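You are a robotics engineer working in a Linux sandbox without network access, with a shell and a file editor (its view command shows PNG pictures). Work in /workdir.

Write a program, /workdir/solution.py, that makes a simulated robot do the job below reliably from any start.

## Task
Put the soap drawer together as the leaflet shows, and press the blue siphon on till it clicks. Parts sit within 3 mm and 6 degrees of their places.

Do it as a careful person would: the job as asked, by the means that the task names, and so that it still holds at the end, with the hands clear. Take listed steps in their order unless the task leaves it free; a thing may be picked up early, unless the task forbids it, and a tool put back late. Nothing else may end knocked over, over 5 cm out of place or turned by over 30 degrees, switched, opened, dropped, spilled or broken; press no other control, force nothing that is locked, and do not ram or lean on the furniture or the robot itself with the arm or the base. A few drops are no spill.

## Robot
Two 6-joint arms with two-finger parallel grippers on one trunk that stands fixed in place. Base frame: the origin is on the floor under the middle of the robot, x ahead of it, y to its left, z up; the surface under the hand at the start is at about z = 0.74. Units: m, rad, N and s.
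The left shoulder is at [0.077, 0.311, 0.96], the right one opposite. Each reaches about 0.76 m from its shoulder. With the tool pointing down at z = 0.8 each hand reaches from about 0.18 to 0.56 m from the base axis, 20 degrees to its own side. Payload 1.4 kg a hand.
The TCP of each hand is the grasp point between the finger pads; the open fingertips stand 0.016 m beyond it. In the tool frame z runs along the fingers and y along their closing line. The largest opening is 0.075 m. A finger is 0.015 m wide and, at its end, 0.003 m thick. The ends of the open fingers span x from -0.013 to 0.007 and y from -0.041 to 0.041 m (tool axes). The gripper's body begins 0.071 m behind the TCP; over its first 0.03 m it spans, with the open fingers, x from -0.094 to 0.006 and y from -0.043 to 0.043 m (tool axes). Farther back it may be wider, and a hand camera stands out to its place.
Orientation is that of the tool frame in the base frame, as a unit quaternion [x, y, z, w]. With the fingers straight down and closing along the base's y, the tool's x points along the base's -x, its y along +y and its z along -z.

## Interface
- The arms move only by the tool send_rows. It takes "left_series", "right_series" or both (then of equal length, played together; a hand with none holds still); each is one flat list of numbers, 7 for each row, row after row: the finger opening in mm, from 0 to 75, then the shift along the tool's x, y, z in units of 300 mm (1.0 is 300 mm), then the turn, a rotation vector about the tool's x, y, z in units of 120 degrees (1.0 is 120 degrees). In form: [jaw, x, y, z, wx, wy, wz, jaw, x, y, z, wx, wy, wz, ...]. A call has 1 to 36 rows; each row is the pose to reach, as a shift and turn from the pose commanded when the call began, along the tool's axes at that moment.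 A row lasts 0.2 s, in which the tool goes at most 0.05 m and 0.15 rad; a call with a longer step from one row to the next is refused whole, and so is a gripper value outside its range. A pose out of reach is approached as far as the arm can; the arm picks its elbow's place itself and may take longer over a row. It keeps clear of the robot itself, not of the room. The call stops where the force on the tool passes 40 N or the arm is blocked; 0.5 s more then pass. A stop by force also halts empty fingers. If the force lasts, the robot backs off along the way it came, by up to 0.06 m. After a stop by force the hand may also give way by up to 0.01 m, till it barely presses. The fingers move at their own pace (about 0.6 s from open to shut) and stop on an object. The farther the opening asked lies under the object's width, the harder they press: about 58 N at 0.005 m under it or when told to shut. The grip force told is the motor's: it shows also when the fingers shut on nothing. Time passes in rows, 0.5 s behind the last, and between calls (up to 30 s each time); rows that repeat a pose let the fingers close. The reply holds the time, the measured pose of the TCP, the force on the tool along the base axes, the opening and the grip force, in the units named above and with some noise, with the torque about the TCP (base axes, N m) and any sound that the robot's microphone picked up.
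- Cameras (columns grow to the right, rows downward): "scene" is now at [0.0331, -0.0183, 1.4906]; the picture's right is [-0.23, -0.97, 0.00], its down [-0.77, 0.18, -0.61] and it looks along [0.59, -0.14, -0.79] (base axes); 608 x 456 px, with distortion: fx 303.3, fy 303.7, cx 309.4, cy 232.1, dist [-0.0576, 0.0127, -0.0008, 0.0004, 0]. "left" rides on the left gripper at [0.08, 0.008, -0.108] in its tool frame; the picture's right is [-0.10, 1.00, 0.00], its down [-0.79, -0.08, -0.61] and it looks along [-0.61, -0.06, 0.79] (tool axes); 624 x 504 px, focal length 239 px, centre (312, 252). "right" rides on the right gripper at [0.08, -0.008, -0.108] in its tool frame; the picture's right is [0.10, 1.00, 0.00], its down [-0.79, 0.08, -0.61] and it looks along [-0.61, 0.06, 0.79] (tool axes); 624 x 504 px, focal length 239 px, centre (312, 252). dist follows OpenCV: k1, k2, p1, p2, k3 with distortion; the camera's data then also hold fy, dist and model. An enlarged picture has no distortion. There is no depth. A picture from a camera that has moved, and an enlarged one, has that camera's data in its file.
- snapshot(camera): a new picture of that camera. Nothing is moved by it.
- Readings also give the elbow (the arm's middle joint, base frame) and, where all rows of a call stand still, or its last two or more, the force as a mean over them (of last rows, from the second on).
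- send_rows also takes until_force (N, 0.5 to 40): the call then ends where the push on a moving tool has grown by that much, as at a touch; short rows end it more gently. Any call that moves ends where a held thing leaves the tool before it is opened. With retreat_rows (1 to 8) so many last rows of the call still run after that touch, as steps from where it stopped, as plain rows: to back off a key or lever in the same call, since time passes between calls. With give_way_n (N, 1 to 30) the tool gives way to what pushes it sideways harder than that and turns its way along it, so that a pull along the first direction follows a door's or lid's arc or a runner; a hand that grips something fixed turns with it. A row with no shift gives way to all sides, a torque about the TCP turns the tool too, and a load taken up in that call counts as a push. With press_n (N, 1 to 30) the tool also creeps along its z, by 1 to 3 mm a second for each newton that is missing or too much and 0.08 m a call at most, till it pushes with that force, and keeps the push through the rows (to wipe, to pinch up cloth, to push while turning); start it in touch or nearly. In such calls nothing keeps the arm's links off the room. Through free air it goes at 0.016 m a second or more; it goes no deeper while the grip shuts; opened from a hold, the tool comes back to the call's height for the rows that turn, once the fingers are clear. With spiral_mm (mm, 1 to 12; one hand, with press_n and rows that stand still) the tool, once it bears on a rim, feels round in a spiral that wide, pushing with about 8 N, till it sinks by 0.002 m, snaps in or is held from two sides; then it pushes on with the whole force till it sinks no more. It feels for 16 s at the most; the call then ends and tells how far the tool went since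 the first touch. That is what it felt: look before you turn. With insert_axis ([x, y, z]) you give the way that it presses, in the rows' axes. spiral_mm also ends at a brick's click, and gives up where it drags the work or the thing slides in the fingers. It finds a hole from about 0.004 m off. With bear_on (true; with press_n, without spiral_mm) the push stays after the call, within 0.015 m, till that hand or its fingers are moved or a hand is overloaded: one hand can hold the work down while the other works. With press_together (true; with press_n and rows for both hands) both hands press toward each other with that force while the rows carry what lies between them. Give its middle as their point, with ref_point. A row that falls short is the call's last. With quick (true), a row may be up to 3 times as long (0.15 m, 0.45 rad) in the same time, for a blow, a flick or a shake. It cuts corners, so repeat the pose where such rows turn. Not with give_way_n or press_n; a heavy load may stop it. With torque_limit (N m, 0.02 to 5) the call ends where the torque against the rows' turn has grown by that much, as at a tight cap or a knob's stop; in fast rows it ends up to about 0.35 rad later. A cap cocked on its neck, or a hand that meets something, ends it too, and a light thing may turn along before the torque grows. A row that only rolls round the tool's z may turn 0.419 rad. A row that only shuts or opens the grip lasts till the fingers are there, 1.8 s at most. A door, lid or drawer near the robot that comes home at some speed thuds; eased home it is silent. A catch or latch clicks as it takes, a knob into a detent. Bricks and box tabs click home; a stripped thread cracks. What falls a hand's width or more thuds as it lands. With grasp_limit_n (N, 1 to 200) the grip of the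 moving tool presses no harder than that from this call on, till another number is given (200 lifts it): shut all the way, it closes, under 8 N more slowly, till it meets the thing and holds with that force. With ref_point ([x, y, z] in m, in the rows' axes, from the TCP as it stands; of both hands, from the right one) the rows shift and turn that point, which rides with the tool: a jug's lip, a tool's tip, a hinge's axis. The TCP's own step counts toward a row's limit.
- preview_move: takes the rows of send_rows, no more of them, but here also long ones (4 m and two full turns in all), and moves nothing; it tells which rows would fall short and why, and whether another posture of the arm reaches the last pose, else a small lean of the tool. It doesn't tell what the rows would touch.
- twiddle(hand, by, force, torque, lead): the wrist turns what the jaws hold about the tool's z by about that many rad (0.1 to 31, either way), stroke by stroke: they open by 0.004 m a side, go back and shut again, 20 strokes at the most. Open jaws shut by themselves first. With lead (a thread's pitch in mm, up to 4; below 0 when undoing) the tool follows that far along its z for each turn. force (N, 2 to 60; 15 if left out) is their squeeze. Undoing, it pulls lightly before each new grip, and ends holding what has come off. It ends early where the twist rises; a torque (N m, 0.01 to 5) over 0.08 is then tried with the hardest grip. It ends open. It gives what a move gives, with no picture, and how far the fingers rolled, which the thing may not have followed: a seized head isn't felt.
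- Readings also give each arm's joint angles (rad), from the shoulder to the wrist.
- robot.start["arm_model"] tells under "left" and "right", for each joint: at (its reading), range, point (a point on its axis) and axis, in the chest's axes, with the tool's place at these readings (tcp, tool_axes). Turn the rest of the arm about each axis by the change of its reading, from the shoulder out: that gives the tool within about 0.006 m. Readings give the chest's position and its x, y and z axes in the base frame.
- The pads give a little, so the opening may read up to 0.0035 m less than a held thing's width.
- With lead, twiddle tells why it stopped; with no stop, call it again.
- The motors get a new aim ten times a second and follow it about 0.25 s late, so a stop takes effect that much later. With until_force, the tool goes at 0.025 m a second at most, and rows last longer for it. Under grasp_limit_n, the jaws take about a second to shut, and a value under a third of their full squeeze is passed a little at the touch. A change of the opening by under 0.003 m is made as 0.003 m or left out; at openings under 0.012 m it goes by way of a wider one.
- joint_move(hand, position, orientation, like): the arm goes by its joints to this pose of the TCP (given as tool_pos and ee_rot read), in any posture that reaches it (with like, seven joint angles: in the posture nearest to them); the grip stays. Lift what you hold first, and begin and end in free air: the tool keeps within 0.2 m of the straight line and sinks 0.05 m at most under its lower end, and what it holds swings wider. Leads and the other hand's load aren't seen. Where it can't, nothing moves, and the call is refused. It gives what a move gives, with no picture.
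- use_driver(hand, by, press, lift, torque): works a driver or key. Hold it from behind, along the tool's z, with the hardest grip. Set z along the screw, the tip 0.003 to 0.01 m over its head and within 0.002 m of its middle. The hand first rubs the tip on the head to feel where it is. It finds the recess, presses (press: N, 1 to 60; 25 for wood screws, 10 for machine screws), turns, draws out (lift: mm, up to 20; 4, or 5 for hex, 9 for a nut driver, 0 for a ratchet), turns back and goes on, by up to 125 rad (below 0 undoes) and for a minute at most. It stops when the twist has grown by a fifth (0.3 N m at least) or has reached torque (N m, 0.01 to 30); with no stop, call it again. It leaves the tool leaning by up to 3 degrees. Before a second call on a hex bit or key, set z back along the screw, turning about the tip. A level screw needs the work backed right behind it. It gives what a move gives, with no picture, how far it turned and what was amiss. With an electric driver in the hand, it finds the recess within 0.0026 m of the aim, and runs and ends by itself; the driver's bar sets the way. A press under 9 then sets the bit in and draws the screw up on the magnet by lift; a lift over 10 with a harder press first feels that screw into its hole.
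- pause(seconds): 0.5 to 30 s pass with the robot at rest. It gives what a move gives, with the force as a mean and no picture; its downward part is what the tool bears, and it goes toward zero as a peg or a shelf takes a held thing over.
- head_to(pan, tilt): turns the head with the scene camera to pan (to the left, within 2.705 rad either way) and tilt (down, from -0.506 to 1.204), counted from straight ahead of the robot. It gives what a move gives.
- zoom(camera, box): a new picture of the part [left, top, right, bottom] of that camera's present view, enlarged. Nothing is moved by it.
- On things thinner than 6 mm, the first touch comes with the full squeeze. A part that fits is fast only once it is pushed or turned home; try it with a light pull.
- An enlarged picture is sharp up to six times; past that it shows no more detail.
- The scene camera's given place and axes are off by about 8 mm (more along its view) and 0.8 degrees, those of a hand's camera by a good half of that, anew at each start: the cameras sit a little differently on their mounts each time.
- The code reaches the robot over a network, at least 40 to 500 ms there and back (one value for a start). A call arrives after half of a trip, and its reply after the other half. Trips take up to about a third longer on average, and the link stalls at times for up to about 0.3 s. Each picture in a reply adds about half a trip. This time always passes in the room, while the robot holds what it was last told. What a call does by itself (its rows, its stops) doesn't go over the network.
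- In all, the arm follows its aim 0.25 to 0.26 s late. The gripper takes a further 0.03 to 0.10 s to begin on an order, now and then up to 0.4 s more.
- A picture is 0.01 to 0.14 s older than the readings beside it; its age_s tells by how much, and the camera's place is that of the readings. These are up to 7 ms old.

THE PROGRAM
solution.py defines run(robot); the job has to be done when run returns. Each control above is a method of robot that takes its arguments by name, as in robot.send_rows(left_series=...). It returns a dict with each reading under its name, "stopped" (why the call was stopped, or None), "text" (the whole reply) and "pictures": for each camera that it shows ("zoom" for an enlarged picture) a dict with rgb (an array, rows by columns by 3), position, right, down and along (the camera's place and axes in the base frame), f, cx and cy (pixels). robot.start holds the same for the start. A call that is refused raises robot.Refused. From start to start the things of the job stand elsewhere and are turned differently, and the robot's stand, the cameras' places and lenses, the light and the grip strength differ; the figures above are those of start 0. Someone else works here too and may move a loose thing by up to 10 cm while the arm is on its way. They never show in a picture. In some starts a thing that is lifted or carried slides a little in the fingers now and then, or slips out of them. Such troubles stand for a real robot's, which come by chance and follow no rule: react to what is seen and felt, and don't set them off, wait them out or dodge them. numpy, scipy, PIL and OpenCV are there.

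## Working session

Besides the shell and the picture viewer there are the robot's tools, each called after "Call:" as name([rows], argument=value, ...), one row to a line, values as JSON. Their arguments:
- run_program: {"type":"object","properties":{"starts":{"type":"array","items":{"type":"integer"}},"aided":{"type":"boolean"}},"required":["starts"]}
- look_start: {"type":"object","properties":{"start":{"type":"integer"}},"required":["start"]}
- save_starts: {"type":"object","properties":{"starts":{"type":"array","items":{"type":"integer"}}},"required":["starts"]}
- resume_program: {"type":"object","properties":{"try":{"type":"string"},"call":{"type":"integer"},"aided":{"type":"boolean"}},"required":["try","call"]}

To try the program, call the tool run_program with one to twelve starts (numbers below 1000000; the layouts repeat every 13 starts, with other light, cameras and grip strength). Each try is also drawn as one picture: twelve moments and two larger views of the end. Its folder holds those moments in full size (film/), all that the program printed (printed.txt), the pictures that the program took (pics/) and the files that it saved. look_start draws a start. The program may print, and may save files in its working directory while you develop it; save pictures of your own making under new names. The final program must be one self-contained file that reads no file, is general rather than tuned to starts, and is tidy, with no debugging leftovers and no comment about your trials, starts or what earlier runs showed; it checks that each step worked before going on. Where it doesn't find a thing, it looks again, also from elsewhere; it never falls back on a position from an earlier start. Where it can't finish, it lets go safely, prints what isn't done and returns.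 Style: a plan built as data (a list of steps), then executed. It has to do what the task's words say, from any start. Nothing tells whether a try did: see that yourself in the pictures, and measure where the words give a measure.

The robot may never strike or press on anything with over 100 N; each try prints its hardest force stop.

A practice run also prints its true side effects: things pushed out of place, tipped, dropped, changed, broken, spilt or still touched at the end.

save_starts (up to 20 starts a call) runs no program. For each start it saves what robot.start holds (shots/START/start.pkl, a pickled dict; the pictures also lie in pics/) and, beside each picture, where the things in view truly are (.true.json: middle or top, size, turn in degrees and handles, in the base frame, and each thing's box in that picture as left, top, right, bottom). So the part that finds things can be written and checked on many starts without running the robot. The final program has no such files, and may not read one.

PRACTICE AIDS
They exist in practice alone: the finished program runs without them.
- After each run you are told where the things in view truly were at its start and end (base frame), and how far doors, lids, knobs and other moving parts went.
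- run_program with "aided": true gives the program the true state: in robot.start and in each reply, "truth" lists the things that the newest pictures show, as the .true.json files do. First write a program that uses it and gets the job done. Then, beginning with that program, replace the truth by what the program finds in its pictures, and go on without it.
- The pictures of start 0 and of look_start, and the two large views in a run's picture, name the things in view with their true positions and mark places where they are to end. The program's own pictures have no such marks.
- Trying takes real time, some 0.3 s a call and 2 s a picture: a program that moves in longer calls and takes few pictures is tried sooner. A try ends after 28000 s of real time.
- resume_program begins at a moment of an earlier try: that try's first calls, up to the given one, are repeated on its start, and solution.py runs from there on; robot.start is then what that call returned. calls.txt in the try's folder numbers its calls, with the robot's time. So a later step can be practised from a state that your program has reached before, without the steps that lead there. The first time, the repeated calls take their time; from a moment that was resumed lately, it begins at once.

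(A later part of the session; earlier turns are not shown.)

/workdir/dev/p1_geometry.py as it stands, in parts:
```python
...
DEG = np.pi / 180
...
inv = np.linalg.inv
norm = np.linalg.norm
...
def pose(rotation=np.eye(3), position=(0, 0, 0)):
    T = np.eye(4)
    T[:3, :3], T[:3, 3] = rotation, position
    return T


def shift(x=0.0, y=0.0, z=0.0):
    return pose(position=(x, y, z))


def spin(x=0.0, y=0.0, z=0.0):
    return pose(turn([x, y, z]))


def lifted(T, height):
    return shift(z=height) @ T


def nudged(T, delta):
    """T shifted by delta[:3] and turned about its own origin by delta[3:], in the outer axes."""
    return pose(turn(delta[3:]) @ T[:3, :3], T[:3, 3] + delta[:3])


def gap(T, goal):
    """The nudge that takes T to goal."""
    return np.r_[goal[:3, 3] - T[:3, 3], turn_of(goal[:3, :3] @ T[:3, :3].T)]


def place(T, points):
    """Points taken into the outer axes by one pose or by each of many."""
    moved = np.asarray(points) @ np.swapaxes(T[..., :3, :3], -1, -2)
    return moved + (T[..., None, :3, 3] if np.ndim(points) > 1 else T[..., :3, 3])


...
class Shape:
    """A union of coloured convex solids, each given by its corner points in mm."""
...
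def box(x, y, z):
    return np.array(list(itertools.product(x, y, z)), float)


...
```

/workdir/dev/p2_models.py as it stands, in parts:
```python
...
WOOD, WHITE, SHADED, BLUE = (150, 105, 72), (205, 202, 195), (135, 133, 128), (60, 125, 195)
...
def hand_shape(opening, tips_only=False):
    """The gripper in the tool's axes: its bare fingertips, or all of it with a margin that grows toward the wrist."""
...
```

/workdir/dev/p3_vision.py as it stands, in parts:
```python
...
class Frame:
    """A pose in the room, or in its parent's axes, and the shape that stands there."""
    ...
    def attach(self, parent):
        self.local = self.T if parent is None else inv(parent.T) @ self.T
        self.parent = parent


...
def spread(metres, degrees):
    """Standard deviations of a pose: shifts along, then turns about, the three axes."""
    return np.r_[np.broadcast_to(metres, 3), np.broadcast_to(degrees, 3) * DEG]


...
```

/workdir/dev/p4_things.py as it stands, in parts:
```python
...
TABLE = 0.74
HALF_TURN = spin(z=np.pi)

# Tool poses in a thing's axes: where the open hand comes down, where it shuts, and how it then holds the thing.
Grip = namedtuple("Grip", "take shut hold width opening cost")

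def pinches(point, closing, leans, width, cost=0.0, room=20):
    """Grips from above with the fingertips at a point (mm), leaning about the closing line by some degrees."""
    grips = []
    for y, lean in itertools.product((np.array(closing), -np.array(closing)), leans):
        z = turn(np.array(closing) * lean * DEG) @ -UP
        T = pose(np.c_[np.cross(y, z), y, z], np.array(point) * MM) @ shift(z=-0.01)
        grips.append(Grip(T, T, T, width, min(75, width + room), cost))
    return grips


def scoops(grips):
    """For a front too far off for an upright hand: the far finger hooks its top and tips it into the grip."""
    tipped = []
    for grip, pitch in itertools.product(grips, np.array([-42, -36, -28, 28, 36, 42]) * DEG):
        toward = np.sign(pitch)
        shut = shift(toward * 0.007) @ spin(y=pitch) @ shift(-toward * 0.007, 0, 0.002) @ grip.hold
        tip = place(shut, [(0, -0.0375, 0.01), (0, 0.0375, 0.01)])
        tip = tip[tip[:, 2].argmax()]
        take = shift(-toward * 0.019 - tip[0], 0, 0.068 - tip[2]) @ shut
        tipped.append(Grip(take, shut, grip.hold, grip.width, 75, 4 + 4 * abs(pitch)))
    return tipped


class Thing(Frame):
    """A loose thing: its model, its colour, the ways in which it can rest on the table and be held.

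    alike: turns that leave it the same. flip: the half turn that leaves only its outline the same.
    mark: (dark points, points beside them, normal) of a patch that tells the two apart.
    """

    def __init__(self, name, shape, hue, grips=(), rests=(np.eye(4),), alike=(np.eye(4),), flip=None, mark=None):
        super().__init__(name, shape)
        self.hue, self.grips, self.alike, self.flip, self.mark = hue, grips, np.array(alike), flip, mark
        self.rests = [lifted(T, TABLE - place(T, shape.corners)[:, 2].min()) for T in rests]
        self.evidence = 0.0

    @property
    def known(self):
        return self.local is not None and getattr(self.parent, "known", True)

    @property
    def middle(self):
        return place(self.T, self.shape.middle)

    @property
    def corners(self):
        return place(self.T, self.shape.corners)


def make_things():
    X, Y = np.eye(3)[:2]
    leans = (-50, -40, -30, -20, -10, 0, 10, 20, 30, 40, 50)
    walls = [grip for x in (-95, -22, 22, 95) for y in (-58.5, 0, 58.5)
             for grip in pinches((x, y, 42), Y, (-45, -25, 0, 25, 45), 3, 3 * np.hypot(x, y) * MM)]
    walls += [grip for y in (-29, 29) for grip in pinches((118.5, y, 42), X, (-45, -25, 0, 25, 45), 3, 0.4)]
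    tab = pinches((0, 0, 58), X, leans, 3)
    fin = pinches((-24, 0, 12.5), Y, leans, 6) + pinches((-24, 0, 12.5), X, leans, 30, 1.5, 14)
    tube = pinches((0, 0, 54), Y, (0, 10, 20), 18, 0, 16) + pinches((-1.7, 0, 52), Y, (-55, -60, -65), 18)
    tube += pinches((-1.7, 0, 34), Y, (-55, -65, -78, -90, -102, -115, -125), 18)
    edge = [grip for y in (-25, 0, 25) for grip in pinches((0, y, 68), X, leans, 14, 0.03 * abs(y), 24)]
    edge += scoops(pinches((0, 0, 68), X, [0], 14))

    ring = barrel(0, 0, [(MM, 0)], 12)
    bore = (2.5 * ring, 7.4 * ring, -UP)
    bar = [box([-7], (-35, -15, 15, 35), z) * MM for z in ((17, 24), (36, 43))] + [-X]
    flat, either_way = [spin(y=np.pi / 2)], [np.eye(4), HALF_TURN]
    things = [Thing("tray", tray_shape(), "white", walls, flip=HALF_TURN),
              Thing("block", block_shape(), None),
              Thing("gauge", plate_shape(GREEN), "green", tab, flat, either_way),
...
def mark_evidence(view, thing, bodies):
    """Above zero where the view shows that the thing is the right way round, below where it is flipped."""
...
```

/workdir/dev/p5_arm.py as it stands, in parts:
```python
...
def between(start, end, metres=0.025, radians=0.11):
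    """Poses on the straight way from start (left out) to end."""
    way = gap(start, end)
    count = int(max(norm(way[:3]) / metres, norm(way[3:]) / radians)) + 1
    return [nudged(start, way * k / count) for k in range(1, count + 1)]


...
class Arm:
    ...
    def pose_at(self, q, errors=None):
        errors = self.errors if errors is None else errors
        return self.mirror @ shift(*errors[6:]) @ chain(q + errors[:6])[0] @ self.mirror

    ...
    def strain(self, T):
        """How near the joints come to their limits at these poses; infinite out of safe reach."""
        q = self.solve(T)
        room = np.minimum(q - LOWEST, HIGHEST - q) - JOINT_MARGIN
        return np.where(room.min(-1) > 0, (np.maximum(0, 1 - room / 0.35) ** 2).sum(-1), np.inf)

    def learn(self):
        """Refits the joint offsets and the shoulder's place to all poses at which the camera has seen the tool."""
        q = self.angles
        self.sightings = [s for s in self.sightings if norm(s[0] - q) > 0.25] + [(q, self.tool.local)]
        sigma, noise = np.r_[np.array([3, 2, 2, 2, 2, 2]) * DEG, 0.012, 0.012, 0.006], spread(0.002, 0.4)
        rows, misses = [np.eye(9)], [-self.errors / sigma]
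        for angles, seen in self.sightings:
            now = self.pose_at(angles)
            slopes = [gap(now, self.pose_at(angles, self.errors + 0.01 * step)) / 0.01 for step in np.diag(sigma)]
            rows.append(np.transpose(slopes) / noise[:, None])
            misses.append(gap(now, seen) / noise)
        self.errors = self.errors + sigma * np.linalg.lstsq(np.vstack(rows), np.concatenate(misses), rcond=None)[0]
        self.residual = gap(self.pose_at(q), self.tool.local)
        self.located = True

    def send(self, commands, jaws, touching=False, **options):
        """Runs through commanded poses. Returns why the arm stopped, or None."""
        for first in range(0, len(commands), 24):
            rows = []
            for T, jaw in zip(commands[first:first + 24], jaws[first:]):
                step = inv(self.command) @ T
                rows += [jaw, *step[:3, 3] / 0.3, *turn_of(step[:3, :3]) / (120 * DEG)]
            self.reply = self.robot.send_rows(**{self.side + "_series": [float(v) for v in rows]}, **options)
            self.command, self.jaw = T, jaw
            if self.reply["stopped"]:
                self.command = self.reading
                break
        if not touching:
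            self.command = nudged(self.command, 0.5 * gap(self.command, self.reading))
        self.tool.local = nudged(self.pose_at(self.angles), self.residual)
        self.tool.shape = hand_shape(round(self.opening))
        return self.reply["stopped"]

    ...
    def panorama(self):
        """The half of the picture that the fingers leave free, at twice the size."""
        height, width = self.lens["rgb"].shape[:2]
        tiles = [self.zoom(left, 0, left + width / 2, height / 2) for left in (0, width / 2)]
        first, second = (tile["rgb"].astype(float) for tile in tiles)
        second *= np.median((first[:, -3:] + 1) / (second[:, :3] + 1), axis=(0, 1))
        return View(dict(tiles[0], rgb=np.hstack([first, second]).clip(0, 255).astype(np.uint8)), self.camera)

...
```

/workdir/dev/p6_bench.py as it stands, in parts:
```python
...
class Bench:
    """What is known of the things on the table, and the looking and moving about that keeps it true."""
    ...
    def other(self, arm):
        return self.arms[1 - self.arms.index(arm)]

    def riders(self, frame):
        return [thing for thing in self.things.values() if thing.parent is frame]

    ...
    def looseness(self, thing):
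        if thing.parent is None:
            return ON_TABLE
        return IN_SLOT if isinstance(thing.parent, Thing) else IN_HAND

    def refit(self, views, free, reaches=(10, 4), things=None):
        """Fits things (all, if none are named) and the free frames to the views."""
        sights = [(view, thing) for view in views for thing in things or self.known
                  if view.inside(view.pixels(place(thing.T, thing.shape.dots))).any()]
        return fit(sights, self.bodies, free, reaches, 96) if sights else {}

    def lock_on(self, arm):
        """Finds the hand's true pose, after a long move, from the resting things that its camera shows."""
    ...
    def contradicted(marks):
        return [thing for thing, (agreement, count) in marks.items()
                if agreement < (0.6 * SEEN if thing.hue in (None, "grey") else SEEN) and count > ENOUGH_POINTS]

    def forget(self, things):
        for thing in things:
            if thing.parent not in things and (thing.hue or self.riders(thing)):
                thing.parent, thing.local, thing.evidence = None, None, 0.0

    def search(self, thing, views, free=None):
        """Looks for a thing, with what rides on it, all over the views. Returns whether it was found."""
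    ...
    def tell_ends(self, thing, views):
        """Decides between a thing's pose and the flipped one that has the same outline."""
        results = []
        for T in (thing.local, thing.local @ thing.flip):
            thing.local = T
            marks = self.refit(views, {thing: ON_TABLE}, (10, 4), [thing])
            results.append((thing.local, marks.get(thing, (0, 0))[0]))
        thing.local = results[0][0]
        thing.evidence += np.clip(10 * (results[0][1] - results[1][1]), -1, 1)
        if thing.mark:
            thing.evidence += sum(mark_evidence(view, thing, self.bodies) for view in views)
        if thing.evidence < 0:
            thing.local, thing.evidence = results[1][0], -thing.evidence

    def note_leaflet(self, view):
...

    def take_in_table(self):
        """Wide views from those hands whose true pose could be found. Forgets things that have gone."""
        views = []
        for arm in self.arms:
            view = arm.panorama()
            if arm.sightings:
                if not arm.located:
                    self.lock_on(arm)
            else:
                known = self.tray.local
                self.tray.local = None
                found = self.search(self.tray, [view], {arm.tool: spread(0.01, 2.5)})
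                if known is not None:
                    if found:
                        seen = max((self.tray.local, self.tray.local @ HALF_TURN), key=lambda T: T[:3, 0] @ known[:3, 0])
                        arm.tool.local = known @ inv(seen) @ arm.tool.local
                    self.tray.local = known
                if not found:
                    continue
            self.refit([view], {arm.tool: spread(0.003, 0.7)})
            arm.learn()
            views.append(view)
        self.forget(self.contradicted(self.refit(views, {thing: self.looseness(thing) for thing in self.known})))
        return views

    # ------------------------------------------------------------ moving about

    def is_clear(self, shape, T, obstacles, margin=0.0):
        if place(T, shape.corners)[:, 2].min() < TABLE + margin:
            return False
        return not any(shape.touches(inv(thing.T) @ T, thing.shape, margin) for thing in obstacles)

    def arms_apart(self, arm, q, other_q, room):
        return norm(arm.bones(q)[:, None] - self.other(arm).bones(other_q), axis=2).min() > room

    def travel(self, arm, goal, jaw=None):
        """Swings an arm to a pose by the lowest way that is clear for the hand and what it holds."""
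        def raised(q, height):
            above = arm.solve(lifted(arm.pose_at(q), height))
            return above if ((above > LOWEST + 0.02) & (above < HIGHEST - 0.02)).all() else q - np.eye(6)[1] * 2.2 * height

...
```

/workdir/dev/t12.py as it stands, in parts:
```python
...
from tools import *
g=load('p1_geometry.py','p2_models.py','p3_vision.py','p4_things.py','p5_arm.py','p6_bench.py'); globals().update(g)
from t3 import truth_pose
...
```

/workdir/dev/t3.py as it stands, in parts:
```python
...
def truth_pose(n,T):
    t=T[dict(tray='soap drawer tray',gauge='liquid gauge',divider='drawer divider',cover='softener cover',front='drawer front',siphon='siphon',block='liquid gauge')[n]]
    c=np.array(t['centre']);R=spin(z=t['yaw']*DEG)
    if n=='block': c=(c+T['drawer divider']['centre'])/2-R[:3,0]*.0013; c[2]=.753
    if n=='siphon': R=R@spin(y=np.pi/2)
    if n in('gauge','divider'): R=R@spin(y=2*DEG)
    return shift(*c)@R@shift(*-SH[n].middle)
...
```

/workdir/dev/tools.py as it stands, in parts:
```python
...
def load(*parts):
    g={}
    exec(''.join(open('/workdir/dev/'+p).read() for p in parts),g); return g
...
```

```bash
cd /workdir/dev; python - <<'E'
s=open('p6_bench.py').read()
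s=s.replace('''        thing.evidence += np.clip(10 * (results[0][1] - results[1][1]), -1, 1)
        if thing.mark:
            thing.evidence += sum(mark_evidence(view, thing, self.bodies) for view in views)
''','''        if thing.mark:
            thing.evidence += sum(mark_evidence(view, thing, self.bodies) for view in views)
        else:
            thing.evidence += np.clip(10 * (results[0][1] - results[1][1]), -1, 1)
''')
i=s.index('    def take_in_table'); j=s.index('    # ------------------------------------------------------------ moving about')
s=s[:i]+'''    def take_in_table(self):
        """Wide views from those hands whose true pose could be found. Forgets things that have gone."""
        views = []
        for arm in self.arms:
            view, first = arm.panorama(), not arm.sightings
            if first and not self.first_sight(arm, view):
                continue
            if not first and not arm.located:
                self.lock_on(arm)
            self.refit([view], {arm.tool: spread(0.003, 0.7)})
            arm.learn()
            views.append(view)
            if first and self.other(arm).sightings:
                self.anchor()
        self.forget(self.contradicted(self.refit(views, {thing: self.looseness(thing) for thing in self.known})))
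        return views

    def first_sight(self, arm, view):
        """Finds a hand's pose from the tray, which the first hand to see it puts on the map."""
        known, self.tray.local = self.tray.local, None
        found = self.search(self.tray, [view], {arm.tool: spread(0.01, 2.5)})
        if known is not None:
            if found:
                seen = max((self.tray.local, self.tray.local @ HALF_TURN), key=lambda T: T[:3, 0] @ known[:3, 0])
                arm.tool.local = known @ inv(seen) @ arm.tool.local
            self.tray.local = known
        return found

    def anchor(self):
        """Shifts and turns the whole map so that both hands lie where their readings put them."""
        seen = np.array([arm.sightings[-1][1][:2, 3] for arm in self.arms])
        read = np.array([arm.pose_at(arm.sightings[-1][0], np.zeros(9))[:2, 3] for arm in self.arms])
        angle = np.angle(complex(*(read[0] - read[1])) / complex(*(seen[0] - seen[1])))
        change = shift(*read.mean(0)) @ spin(z=angle) @ shift(*-seen.mean(0))
        for frame in self.bodies:
            if frame.parent is None:
                frame.local = change @ frame.local
        for arm in self.arms:
            arm.sightings = [(q, change @ T) for q, T in arm.sightings]
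            arm.calibrate()

'''+s[j:]
open('p6_bench.py','w').write(s)
s=open('p5_arm.py').read()
i=s.index('    def learn(self)'); j=s.index('    def send(')
s=s[:i]+'''    def learn(self):
        """Notes that the tool's present pose is borne out by its camera."""
        self.sightings = [s for s in self.sightings if norm(s[0] - self.angles) > 0.25] + [(self.angles, self.tool.local)]
        self.calibrate()
        self.located = True

    def calibrate(self):
        """Refits the joint offsets and the shoulder's place to all poses at which the tool was seen."""
        sigma, noise = np.r_[np.full(6, 2 * DEG), 0.008, 0.008, 0.006], spread(0.002, 0.4)
        rows, misses = [np.eye(9)], [-self.errors / sigma]
        for q, seen in self.sightings:
            now = self.pose_at(q)
            slopes = [gap(now, self.pose_at(q, self.errors + 0.01 * step)) / 0.01 for step in np.diag(sigma)]
            rows.append(np.transpose(slopes) / noise[:, None])
            misses.append(gap(now, seen) / noise)
        self.errors = self.errors + sigma * np.linalg.lstsq(np.vstack(rows), np.concatenate(misses), rcond=None)[0]
        self.residual = gap(self.pose_at(self.angles), self.tool.local)

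'''+s[j:]
open('p5_arm.py','w').write(s)
E
cat > p7_plan.py <<'E'


# ---------------------------------------------------------------- finding ways

RISE = 0.06
HOP_COST, DRAG_COST, STUCK_COST = 2.5, 3.0, 7.0

# One pick and place. take, shut and hold are tool poses in the thing's axes; goal is the thing's pose.
Hop = namedtuple("Hop", "arm thing grip goal")

# seat: the part's pose in the tray. gates: heights above it at which the part has to thread in.
Step = namedtuple("Step", "part seat gates most_lean click")


def hand_costs(arm, tools, most_lean=65):
    """How awkward tool poses are to come down to and to leave; infinite where that cannot be done."""
    lean = np.arccos(np.clip(-tools[..., 2, 2], -1, 1)) / (most_lean * DEG)
    cost = np.where(lean < 1.001, 1.5 * lean ** 2, np.inf)
    able = np.isfinite(cost)
    cost[able] += (arm.strain(tools[able]) + arm.strain(lifted(tools[able], RISE))) / 2
    return cost


def turned_grip(grip, T):
    return grip._replace(take=T @ grip.take, shut=T @ grip.shut, hold=T @ grip.hold)


def footprint_room(points, trays):
    """For each tray pose, how far points stay from the tray's outline with its front on."""
    local = place(inv(trays), points)
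    body = np.maximum(abs(local[..., 0]) - 0.12, abs(local[..., 1]) - 0.06)
    front = np.maximum(abs(local[..., 0] + 0.131) - 0.012, abs(local[..., 1]) - 0.072)
    return body.min(-1), np.minimum(body, front).min(-1)


class Router:
    """The cheapest chain of picks and places, by either arm, that takes one thing somewhere.

    cost[place, arm, turn, grip] is that of the hand at a place: 0 is where the thing is, the others
    are free spots on the table, and the last may be its seat.
    """

    def __init__(self, bench, thing, step=None, spots=True):
        self.bench, self.thing = bench, thing
        self.holds = thing.alike[:, None] @ np.array([grip.hold for grip in thing.grips])
        self.places = np.array([thing.T] + (self.free_spots() if spots else []))
        self.cost = self.costs(self.places)
        self.cost[1:] += self.spot_costs[:, None, None, None] if spots else 0
        takes = thing.T @ thing.alike[:, None] @ np.array([grip.take for grip in thing.grips])
        self.cost[0] = [hand_costs(arm, takes) + [grip.cost for grip in thing.grips] for arm in bench.arms]
        if step:
            seat = bench.tray.T @ step.seat
            self.places = np.concatenate([self.places, [seat]])
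            self.cost = np.concatenate([self.cost, 2 * self.costs(seat[None], step.most_lean)])
        self.spots = slice(1, len(self.places) - bool(step))
        self.checked = np.zeros(self.cost.shape, bool)

    def free_spots(self):
        if self.thing.name in ("gauge", "divider"):
            self.spot_costs = np.zeros(0)
            return []
        points = np.vstack([place(body.T, body.shape.dots) for body in self.bench.obstacles(self.thing)])
        points = points[points[:, 2] < TABLE + 0.1, :2]
        spots, costs = [], []
        for x, y in itertools.product(np.arange(0.28, 0.56, 0.045), np.arange(-0.36, 0.4, 0.045)):
            room = norm(points - [x, y], axis=1).min() - self.thing.shape.radius
            if room > 0.02 and footprint_room(np.array([[x, y, 0]]), self.bench.tray.T)[0] > 0:
                far = norm(self.thing.middle[:2] - [x, y]) + norm(self.bench.tray.middle[:2] - [x, y])
                for rest in self.thing.rests:
                    round_ = len(self.thing.alike) > 2 and rest[2, 2] > 0.9
                    centred = shift(*-place(rest, self.thing.shape.middle)[:2]) @ rest
                    for yaw in np.arange(0, 1 if round_ else 360, 30) * DEG:
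                        spots.append(shift(x, y) @ spin(z=yaw) @ centred)
                        costs.append(far / 2 + 8 * max(0, 0.07 - room))
        self.spot_costs = np.array(costs)
        return spots

    def costs(self, places, most_lean=65):
        tools = places[:, None, None] @ self.holds
        hull = hand_shape(34).corners
        hull = hull[ConvexHull(hull).vertices].astype(np.float32)
        above = (tools[..., 2, :3].astype(np.float32) @ hull.T).min(-1) + tools[..., 2, 3] > TABLE - 0.001
        cost = np.full((2,) + above.shape, np.inf)
        for k, arm in enumerate(self.bench.arms):
            cost[k][above] = hand_costs(arm, tools[above], most_lean)
        return cost.swapaxes(0, 1)

    def grip(self, turn_index, grip_index):
        return turned_grip(self.thing.grips[grip_index], self.thing.alike[turn_index])

    def fits(self, at, grip, obstacles, taking=False):
        """Whether the open hand can come down to a grip without touching anything."""
        tool, hand = at @ (grip.take if taking else grip.hold), hand_shape(round(grip.opening))
        itself = Frame("", self.thing.shape, at)
        return all(self.bench.is_clear(hand, lifted(tool, height), obstacles + [itself]) for height in (0, 0.02, RISE))

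    def confirm(self, spot, arm_index, grip_index):
        """Checks the cheapest turn of a grip at a place for collisions. Returns whether it stands."""
        index = spot, arm_index, self.cost[spot, arm_index, :, grip_index].argmin(), grip_index
        if not self.checked[index]:
            self.checked[index] = True
            grip, obstacles = self.grip(*index[2:]), self.bench.obstacles(self.thing)
            if not self.fits(self.places[spot], grip, obstacles, spot == 0):
                self.cost[spot, :, index[2], grip_index] = np.inf
                return False
        return True

    def holding(self):
        """The cost of coming to hold the thing, for each arm and grip, and the regrips that it takes."""
        least = self.cost.min(2).reshape(len(self.cost), -1)
        held, trail = least[0], []
        at_spots = least[self.spots]
        penalty = np.tile([grip.cost for grip in self.thing.grips], 2)
        for _ in range(2 if len(at_spots) else 0):
            before = (held + at_spots).argmin(1)
            again = (held + at_spots).min(1)[:, None] + HOP_COST + at_spots + penalty
            via = again.argmin(0)
            trail.append((again.min(0) < held, via + 1, before[via]))
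            held = np.minimum(held, again.min(0))
        return held, trail, least

    def route(self, goals):
        """The cost and the hops to the best of some places; infinite and none if there is no way."""
        goals = np.arange(len(self.places))[goals]
        while len(goals):
            held, trail, least = self.holding()
            total = held + least[goals]
            row, key = np.unravel_index(total.argmin(), total.shape)
            if np.isinf(total.min()):
                break
            legs, end = [], goals[row]
            for regripped, via, before in reversed(trail):
                if regripped[key]:
                    legs.insert(0, (via[key], end, key))
                    end, key = via[key], before[key]
            legs.insert(0, (0, end, key))
            legs = [(start, end, *divmod(key, len(self.thing.grips))) for start, end, key in legs]
            if all([self.confirm(spot, a, g) for start, end, a, g in legs for spot in (start, end)]):
                return total.min(), [self.hop(*leg) for leg in legs]
        return np.inf, []

    def hop(self, start, end, a, g):
        first, last = (self.cost[spot, a, :, g].argmin() for spot in (start, end))
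        goal = self.places[end] @ self.thing.alike[last] @ inv(self.thing.alike[first])
        return Hop(self.bench.arms[a], self.thing, self.grip(first, g), goal)

    def seat_costs(self, step, trays, seated):
        """For each tray pose, about what it would cost to seat the thing; seated: (thing, seat) by then."""
        while not all([self.confirm(0, a, g) for a, g in np.argwhere(np.isfinite(self.cost[0].min(1)))]):
            pass
        cost = 2 * self.costs(trays @ step.seat, step.most_lean)
        tray = self.bench.tray
        around = [tray] + [Frame("", thing.shape, tray.T @ seat) for thing, seat in seated]
        for turn_index, g in np.argwhere(np.isfinite(cost.min((0, 1)))):
            if not self.fits(tray.T @ step.seat, self.grip(turn_index, g), around):
                cost[:, :, turn_index, g] = np.inf
        return (self.holding()[0] + cost.min(2).reshape(len(trays), -1)).min(1)


def plan_tray(bench, steps, done):
    """Where the tray had best stand for these steps: None if here, else (hop, way, things that lie in the way)."""
    tray = bench.tray
    trays = np.array([tray.T] + [shift(x, y, TABLE) @ spin(z=yaw * DEG) for x in np.arange(0.3, 0.56, 0.035)
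                                 for y in np.arange(-0.12, 0.22, 0.04) for yaw in range(0, 360, 15)])
    cost, seated = np.zeros(len(trays)), [(bench.things[step.part], step.seat) for step in done]
    for step in steps:
        thing = bench.things[step.part]
        if thing.known:
            seating = Router(bench, thing).seat_costs(step, trays, seated)
            cost += seating if step is steps[0] else np.minimum(seating, min(seating.min(), 20) + STUCK_COST)
        seated.append((thing, step.seat))
    mover = Router(bench, tray, spots=False)
    holding = mover.cost[0, :, 0] + mover.costs(trays)[:, :, 0]
    ways = np.array([gap(tray.T, T) for T in trays])
    cost[1:] += (DRAG_COST + holding.min((1, 2)) / 2 + 4 * norm(ways[:, :3], axis=1) + 0.6 * abs(ways[:, 5]))[1:]

    around = [(body, place(body.T, body.shape.dots)) for body in bench.obstacles(tray)]
    around = [(body, points[points[:, 2] < TABLE + 0.09][::3]) for body, points in around]
    least, best = cost[0], None
    for k in np.argsort(cost):
        if cost[k] >= least:
            break
        for corner in (trays[k], nudged(tray.T, ways[k] * [1, 1, 1, 0, 0, 0])):
            way = np.array([tray.T] + between(tray.T, corner, 0.015, 0.08) + between(corner, trays[k], 0.015, 0.08))
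            in_way = []
            for body, points in around:
                passing, staying = footprint_room(points, way)
                if passing.min() < min(0.015, passing[0] - 0.001) or staying[-1] < 0.025:
                    in_way.append(body)
            if any(body.name not in ("cover", "siphon", "front") for body in in_way):
                continue
            total = cost[k] + sum(1.0 if body.name == "siphon" else HOP_COST + 1 for body in in_way)
            obstacles = [body for body in bench.obstacles(tray) if body not in in_way]
            for a, g in zip(*np.unravel_index(np.argsort(holding[k], None), holding[k].shape)):
                if total >= least or np.isinf(holding[k, a, g]):
                    break
                arm, grip = bench.arms[a], tray.grips[g]
                if (np.isfinite(arm.strain(way @ grip.hold)).all() and mover.fits(tray.T, grip, bench.riders(tray))
                        and all(bench.is_clear(hand_shape(round(grip.opening)), T @ grip.hold, obstacles) for T in way)):
                    least, best = total, (Hop(arm, tray, grip, trays[k]), way, in_way)
    return best


def plan_clearing(bench, thing, way, step):
    """Hops that take a thing off the tray's way, if possible to where it is handy for its own step."""
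    router = Router(bench, thing)
    outline = thing.shape.corners[ConvexHull(thing.shape.corners).vertices][::2]
    aside = [k for k in range(1, len(router.places)) if footprint_room(place(router.places[k], outline), way)[1].min() > 0.04]
    seat = router.costs((way[-1] @ step.seat)[None], step.most_lean).min(2)
    onward = (router.cost.min(2) + seat).min((1, 2))
    router.cost[1:] += np.minimum(onward, 2 * HOP_COST)[1:, None, None, None]
    return router.route(aside)[1]
E
cat > t13.py <<'E'
# offline planning on true layouts
from tools import *
g=load('p1_geometry.py','p2_models.py','p3_vision.py','p4_things.py','p5_arm.py','p6_bench.py','p7_plan.py'); globals().update(g)
from t3 import truth_pose
STEPS=[Step('gauge',shift(.05,.02925,.003),(.052,),50,False),Step('divider',shift(0,-.02925,.003),(.052,),50,False),Step('siphon',shift(-.04,-.02925,.004),(.032,),22,True),Step('cover',shift(-.061,-.02925,.0455),(.027,.0095),45,False),Step('front',shift(-.1354,0,0),(.05,),45,False)]
class R: start=pickle.load(open('../shots/0/start.pkl','rb'))
def desc(h):
    T=h.thing.T@h.grip.take; U=h.goal@h.grip.hold; l=lambda T:int(np.arccos(min(1,-T[2,2]))/DEG)
    return f"{h.thing.name[:2]}/{h.arm.side[0]}({l(T)}>{l(U)})"+('S' if h.grip.cost>3.9 else '')+('' if h.thing.name in('gauge','divider') else f"@{h.goal[0,3]:.2f},{h.goal[1,3]:.2f}")
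def simulate(B):
    out=[]
    def do(h): out.append(desc(h)); h.thing.parent=None; h.thing.local=h.goal
    for i,st in enumerate(STEPS):
        th=B.things[st.part]
        for it in range(8):
            c,hops=Router(B,th,st).route([-1])
            P=plan_tray(B,STEPS[i:],STEPS[:i]) if (i==0 or c>12) else None
            if P:
                hop,way,inw=P
                if inw:
                    hs=plan_clearing(B,inw[0],way,[s for s in STEPS if s.part==inw[0].name][0])
                    if not hs: return out+['NOCLEAR '+inw[0].name]
                    out.append('clear:')
                    for h in hs: do(h)
                else: out.append('%.0fcm %.0fdeg'%(norm(gap(B.tray.T,hop.goal)[:3])*100,gap(B.tray.T,hop.goal)[5]/DEG)); do(hop)
                continue
            if not hops: return out+['STUCK '+st.part]
            for h in hops: do(h)
            th.attach(B.tray); out.append('[%.1f]'%c); break
        else: return out+['LOOP']
    return out
if __name__=='__main__':
  for s in range(26,39):
    D=pickle.load(open(f'../runs/{13 if s<38 else 12:03d}_start{s}/data.pkl','rb')); B=Bench(R); t=time.time()
    for n,th in B.things.items():
        T=truth_pose(n,D['truth'])
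        if n in('gauge','divider'): th.local=inv(B.things['block'].T)@T
        else: th.local=T
    B.leaflet=Frame('leaflet',Shape([(np.vstack([box((790,860),(-300,300),[740]),box((860,930),(-300,300),[1000])]),WHITE)]),np.eye(4))
    o=simulate(B); print(s%13,'%.0fs'%(time.time()-t),' '.join(o),flush=True)
E
timeout 550 python t13.py 2>&1 | tail -20
```

```text
0 8s 22cm -6deg tr/l(25>24)@0.33,0.00 ga/r(10>9) [0.2] di/r(1>0) [0.1] si/r(34>55)@0.37,-0.32 si/r(0>0)@0.29,-0.03 [4.3] co/l(10>9)@0.55,0.36 co/l(0>0)@0.27,-0.03 [3.2] STUCK front
1 9s 16cm 67deg tr/r(0>0)@0.33,0.04 ga/r(10>9) [0.2] di/r(10>9) [0.2] STUCK siphon
2 7s 13cm 3deg tr/l(0>0)@0.33,0.00 ga/r(1>0) [0.1] di/r(1>0) [0.1] si/r(35>35)@0.37,-0.26 si/r(34>55)@0.37,-0.18 si/r(0>0)@0.37,0.04 [8.5] co/l(0>0)@0.39,0.04 [0.1] fr/l(29>29)@0.47,0.04 [2.8]
3 4s ga/r(20>20) [0.6] di/r(20>20) [1.0] si/r(34>54)@0.46,-0.32 si/r(0>0)@0.35,-0.06 [4.4] co/l(0>0)@0.33,-0.06 [0.1] fr/l(9>9)@0.26,-0.03 [0.2]
4 10s clear: si/r(34>55)@0.28,-0.18 25cm -123deg tr/l(0>0)@0.30,0.04 ga/r(1>0) [0.1] di/r(10>9) [0.2] si/r(0>0)@0.34,0.01 [0.0] co/l(9>9)@0.34,-0.01 [0.2] fr/l(20>20)@0.34,-0.09 [0.7]
5 7s 31cm -79deg tr/l(45>45)@0.33,0.08 ga/r(20>20) [0.6] di/r(20>20) [0.6] si/r(0>0)@0.35,-0.11 si/r(34>55)@0.33,-0.09 si/l(0>0)@0.38,0.10 [7.1] co/l(0>0)@0.40,0.09 [1.5] fr/l(9>9)@0.47,0.04 [0.5]
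6 7s 13cm 16deg tr/r(0>0)@0.33,-0.04 ga/r(1>0) [0.0] di/r(1>0) [0.0] si/r(25>25)@0.33,-0.26 si/l(34>55)@0.33,0.13 si/l(0>0)@0.38,-0.01 [8.3] co/l(9>9)@0.40,-0.01 [0.2] fr/l(29>29)@0.47,-0.04 [2.6]
7 11s clear: fr/l(0>0)@0.50,0.36 23cm 7deg tr/r(24>25)@0.37,0.00 ga/r(1>0) [0.0] di/r(1>0) [0.0] si/r(34>55)@0.50,-0.36 si/r(0>0)@0.36,0.05 [4.6] co/l(0>0)@0.38,0.07 [0.0] fr/l(0>0)@0.44,0.12 [0.2]
8 5s ga/l(30>30) [1.6] di/r(40>40) [2.5] si/l(0>0)@0.33,0.10 si/l(34>55)@0.33,0.13 si/l(0>0)@0.46,0.16 [6.9] co/l(9>10)@0.46,0.18 [0.3] STUCK front
9 6s ga/r(1>0) [0.0] di/r(1>0) [0.1] STUCK siphon
10 11s clear: co/l(0>0)@0.33,0.18 23cm -23deg tr/r(24>24)@0.37,0.00 ga/r(1>0) [0.3] di/r(1>0) [0.0] si/r(35>35)@0.50,-0.28 si/r(34>55)@0.50,-0.14 si/r(0>0)@0.36,-0.05 [9.2] co/l(0>0)@0.35,-0.06 [0.1] fr/l(9>9)@0.27,-0.10 [0.4]
11 15s clear: fr/l(0>0)@0.33,0.09 clear: si/l(34>55)@0.28,-0.09 22cm -27deg tr/l(24>24)@0.44,0.00 ga/r(10>9) [0.2] di/r(10>9) [0.2] si/l(0>0)@0.42,0.05 [0.0] co/l(0>0)@0.43,0.07 [0.2] fr/l(9>9)@0.48,0.13 [0.2]
12 7s 7cm 2deg tr/l(0>0)@0.37,0.00 ga/r(1>0) [0.3] di/r(1>0) [0.1] si/r(0>0)@0.37,-0.33 si/r(34>54)@0.37,-0.36 si/r(0>0)@0.36,-0.05 [7.3] co/l(0>0)@0.35,-0.06 [0.3] fr/l(20>20)@0.27,-0.10 [1.8]
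```

```bash
cd /workdir/dev; python - <<'E'
s=open('p4_things.py').read()
i=s.index('def scoops'); j=s.index('class Thing')
s=s[:i]+'''def swivelled(grips, up):
    """Grips for far things: the hand comes down askew, and its fingers swivel the thing into line as they shut."""
    askew = []
    for grip, angle in itertools.product(grips, (-45, -25, 25, 45)):
        pivot = place(grip.hold, (0, 0, 0.003))
        take = shift(*pivot) @ spin(*np.array(up) * angle * DEG) @ shift(*-pivot) @ grip.hold
        askew.append(grip._replace(take=take, opening=75, cost=2.5 + abs(angle) / 20))
    return askew


'''+s[j:]
s=s.replace('''# Tool poses in a thing's axes: where the open hand comes down, where it shuts, and how it then holds the thing.
Grip = namedtuple("Grip", "take shut hold width opening cost")''','''# take and hold are tool poses in a thing's axes: where the open hand comes down, and where it is once it has shut.
Grip = namedtuple("Grip", "take hold width opening cost")''')
s=s.replace("Grip(T, T, T, width","Grip(T, T, width")
s=s.replace('''    tube = pinches((0, 0, 54), Y, (0, 10, 20), 18, 0, 16) + pinches((-1.7, 0, 52), Y, (-55, -60, -65), 18)
    tube += pinches((-1.7, 0, 34), Y, (-55, -65, -78, -90, -102, -115, -125), 18)
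''','''    tube = pinches((0, 0, 54), Y, (0, 10, 20), 18, 0, 16) + pinches((-1.7, 0, 50), Y, (-45, -50, -56, -62), 18)
    tube += pinches((-1.7, 0, 34), Y, (-45, -60, -75, -90, -105, -120, -135), 18)
    tube += swivelled(pinches((-1.7, 0, 34), Y, (-45, -135), 18), X)
''')
s=s.replace("edge += scoops(pinches((0, 0, 68), X, [0], 14))","edge += swivelled(pinches((0, 0, 68), X, (-58, -45, 45, 58), 14), UP)")
open('p4_things.py','w').write(s)
s=open('p7_plan.py').read()
s=s.replace(", shut=T @ grip.shut","").replace("# One pick and place. take, shut and hold are tool poses in the thing's axes; goal is the thing's pose.","# One pick and place; goal is the thing's pose at its end.")
s=s.replace('''        above = (tools[..., 2, :3].astype(np.float32) @ hull.T).min(-1) + tools[..., 2, 3] > TABLE - 0.001
''','''        least = (tools[..., ::2, :3].astype(np.float32).reshape(-1, 3) @ hull.T).min(1).reshape(tools.shape[:3] + (2,))
        above = (least + tools[..., ::2, 3] > [self.bench.mount.shape.high[0], TABLE - 0.001]).all(-1)
''')
s=s.replace('''        itself = Frame("", self.thing.shape, at)
''','''        itself, swung = Frame("", self.thing.shape, at), tool @ inv(grip.hold)
        if not np.allclose(swung, at) and not self.bench.is_clear(self.thing.shape, lifted(swung, 0.01), obstacles, 0.008):
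            return False
''')
s=s.replace('''for y in np.arange(-0.12, 0.22, 0.04) for yaw in range(0, 360, 15)])
''','''for y in np.arange(-0.12, 0.22, 0.04) for yaw in range(0, 360, 15)])
    trays = trays[np.r_[True, place(trays[1:], box((-0.145, 0.12), (-0.07, 0.07), [0]))[..., 0].min(1) > 0.24]]
''')
s=s.replace("+ 4 * norm(ways[:, :3], axis=1) + 0.6 * abs","+ 8 * norm(ways[:, :3], axis=1) + abs")
s=s.replace("def plan_tray(bench, steps, done):","def plan_tray(bench, steps, done, must_move):")
s=s.replace("least, best = cost[0], None\n    for k in np.argsort(cost):","least, best = np.inf if must_move else cost[0], None\n    for k in 1 + np.argsort(cost[1:]):")
open('p7_plan.py','w').write(s)
s=open('t13.py').read()
s=s.replace("plan_tray(B,STEPS[i:],STEPS[:i])","plan_tray(B,STEPS[i:],STEPS[:i],not hops)").replace("h.grip.cost>3.9","h.grip.cost>2.4")
open('t13.py','w').write(s)
E
timeout 550 python t13.py 2>&1 | tail -20
```

```text
0 6s 15cm -6deg tr/l(0>0)@0.40,0.00 ga/r(20>20) [0.7] di/r(10>9) [0.2] si/r(33>55)@0.37,-0.32 si/r(0>0)@0.36,-0.03 [4.3] co/l(10>9)@0.34,-0.03 [0.2] fr/l(0>0)@0.27,0.00 [0.0]
1 7s 11cm -38deg tr/l(0>0)@0.37,0.00 ga/r(10>9) [0.2] di/r(10>9) [0.2] si/l(44>45)S@0.50,0.09 si/l(0>0)@0.42,-0.02 [8.4] co/l(20>20)@0.43,-0.04 [0.7] fr/l(58>58)S@0.32,-0.27 fr/r(0>0)@0.44,-0.12 [11.1]
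2 7s 7cm 3deg tr/r(0>0)@0.40,0.00 ga/r(1>0) [0.1] di/r(10>9) [0.2] si/r(29>29)@0.31,-0.20 si/r(33>55)@0.37,0.18 si/l(0>0)@0.44,0.04 [8.6] co/l(9>9)@0.46,0.04 [0.4] fr/l(29>29)@0.54,0.04 [2.8]
3 4s ga/r(20>20) [0.6] di/r(20>20) [1.0] si/r(44>45)@0.46,-0.32 si/r(0>0)@0.35,-0.06 [4.3] co/l(0>0)@0.33,-0.06 [0.1] fr/l(9>9)@0.26,-0.03 [0.2]
4 10s clear: si/r(44>45)@0.28,0.09 15cm -3deg tr/l(0>0)@0.40,0.04 ga/r(1>0) [0.1] di/r(1>0) [0.5] si/l(0>0)@0.41,0.09 [0.0] co/l(0>0)@0.43,0.10 [0.0] fr/l(20>20)@0.46,0.31 fr/l(9>9)@0.50,0.14 [3.4]
5 11s clear: fr/l(0>0)@0.33,0.22 24cm 71deg tr/r(45>45)@0.40,0.04 ga/r(20>20) [0.6] di/r(10>9) [0.2] si/r(0>0)@0.34,-0.16 si/l(44>45)@0.28,-0.14 si/r(0>0)@0.36,0.05 [7.1] co/l(0>0)@0.34,0.06 [0.0] fr/l(0>0)@0.31,0.14 [0.0]
6 6s 12cm 16deg tr/r(0>0)@0.37,0.00 ga/r(1>0) [0.0] di/r(10>9) [0.2] si/r(29>29)@0.33,-0.26 si/r(33>55)@0.33,-0.18 si/r(0>0)@0.41,0.03 [8.5] co/l(9>9)@0.43,0.03 [0.2] fr/l(29>29)@0.51,0.00 [2.6]
7 10s clear: fr/l(9>9)@0.55,0.32 20cm 7deg tr/r(24>25)@0.40,0.00 ga/r(1>0) [0.0] di/r(1>0) [0.1] si/r(33>55)@0.50,-0.36 si/r(0>0)@0.40,0.05 [5.0] co/l(0>0)@0.41,0.07 [0.0] fr/l(9>10)@0.47,0.12 [0.3]
8 4s ga/l(30>30) [1.6] di/r(40>40) [2.5] si/l(33>55)@0.33,0.13 si/l(0>0)@0.46,0.16 [5.0] co/l(9>10)@0.46,0.18 [0.3] fr/l(45>45)S@0.32,0.36 fr/l(0>0)@0.48,0.26 [8.7]
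9 4s ga/r(1>0) [0.0] di/r(1>0) [0.1] si/r(44>45)S@0.28,-0.23 si/r(0>0)@0.42,0.02 [8.6] co/l(0>0)@0.44,0.04 [0.1] fr/l(30>29)@0.46,0.27 fr/l(20>20)@0.51,0.08 [4.4]
10 10s clear: co/l(0>0)@0.37,0.09 20cm -38deg tr/r(24>24)@0.40,-0.04 ga/r(1>0) [0.3] di/r(1>0) [0.0] si/r(29>29)@0.31,0.20 si/l(33>55)@0.28,-0.27 si/r(0>0)@0.38,-0.09 [9.2] co/r(9>9)@0.37,-0.10 [0.2] fr/l(9>9)@0.29,-0.11 [0.4]
11 13s clear: fr/l(0>0)@0.33,0.09 clear: si/r(44>45)@0.28,-0.09 22cm -27deg tr/l(24>24)@0.44,0.00 ga/r(10>9) [0.2] di/r(10>9) [0.2] si/l(0>0)@0.42,0.05 [0.0] co/l(0>0)@0.43,0.07 [0.2] fr/l(9>9)@0.48,0.13 [0.2]
12 6s 6cm -13deg tr/l(0>0)@0.40,-0.04 ga/r(1>0) [0.3] di/r(1>0) [0.1] si/r(0>0)@0.37,-0.33 si/r(33>55)@0.37,-0.36 si/r(0>0)@0.38,-0.09 [7.2] co/l(9>9)@0.37,-0.10 [0.9] fr/l(20>20)@0.29,-0.11 [0.7]
```

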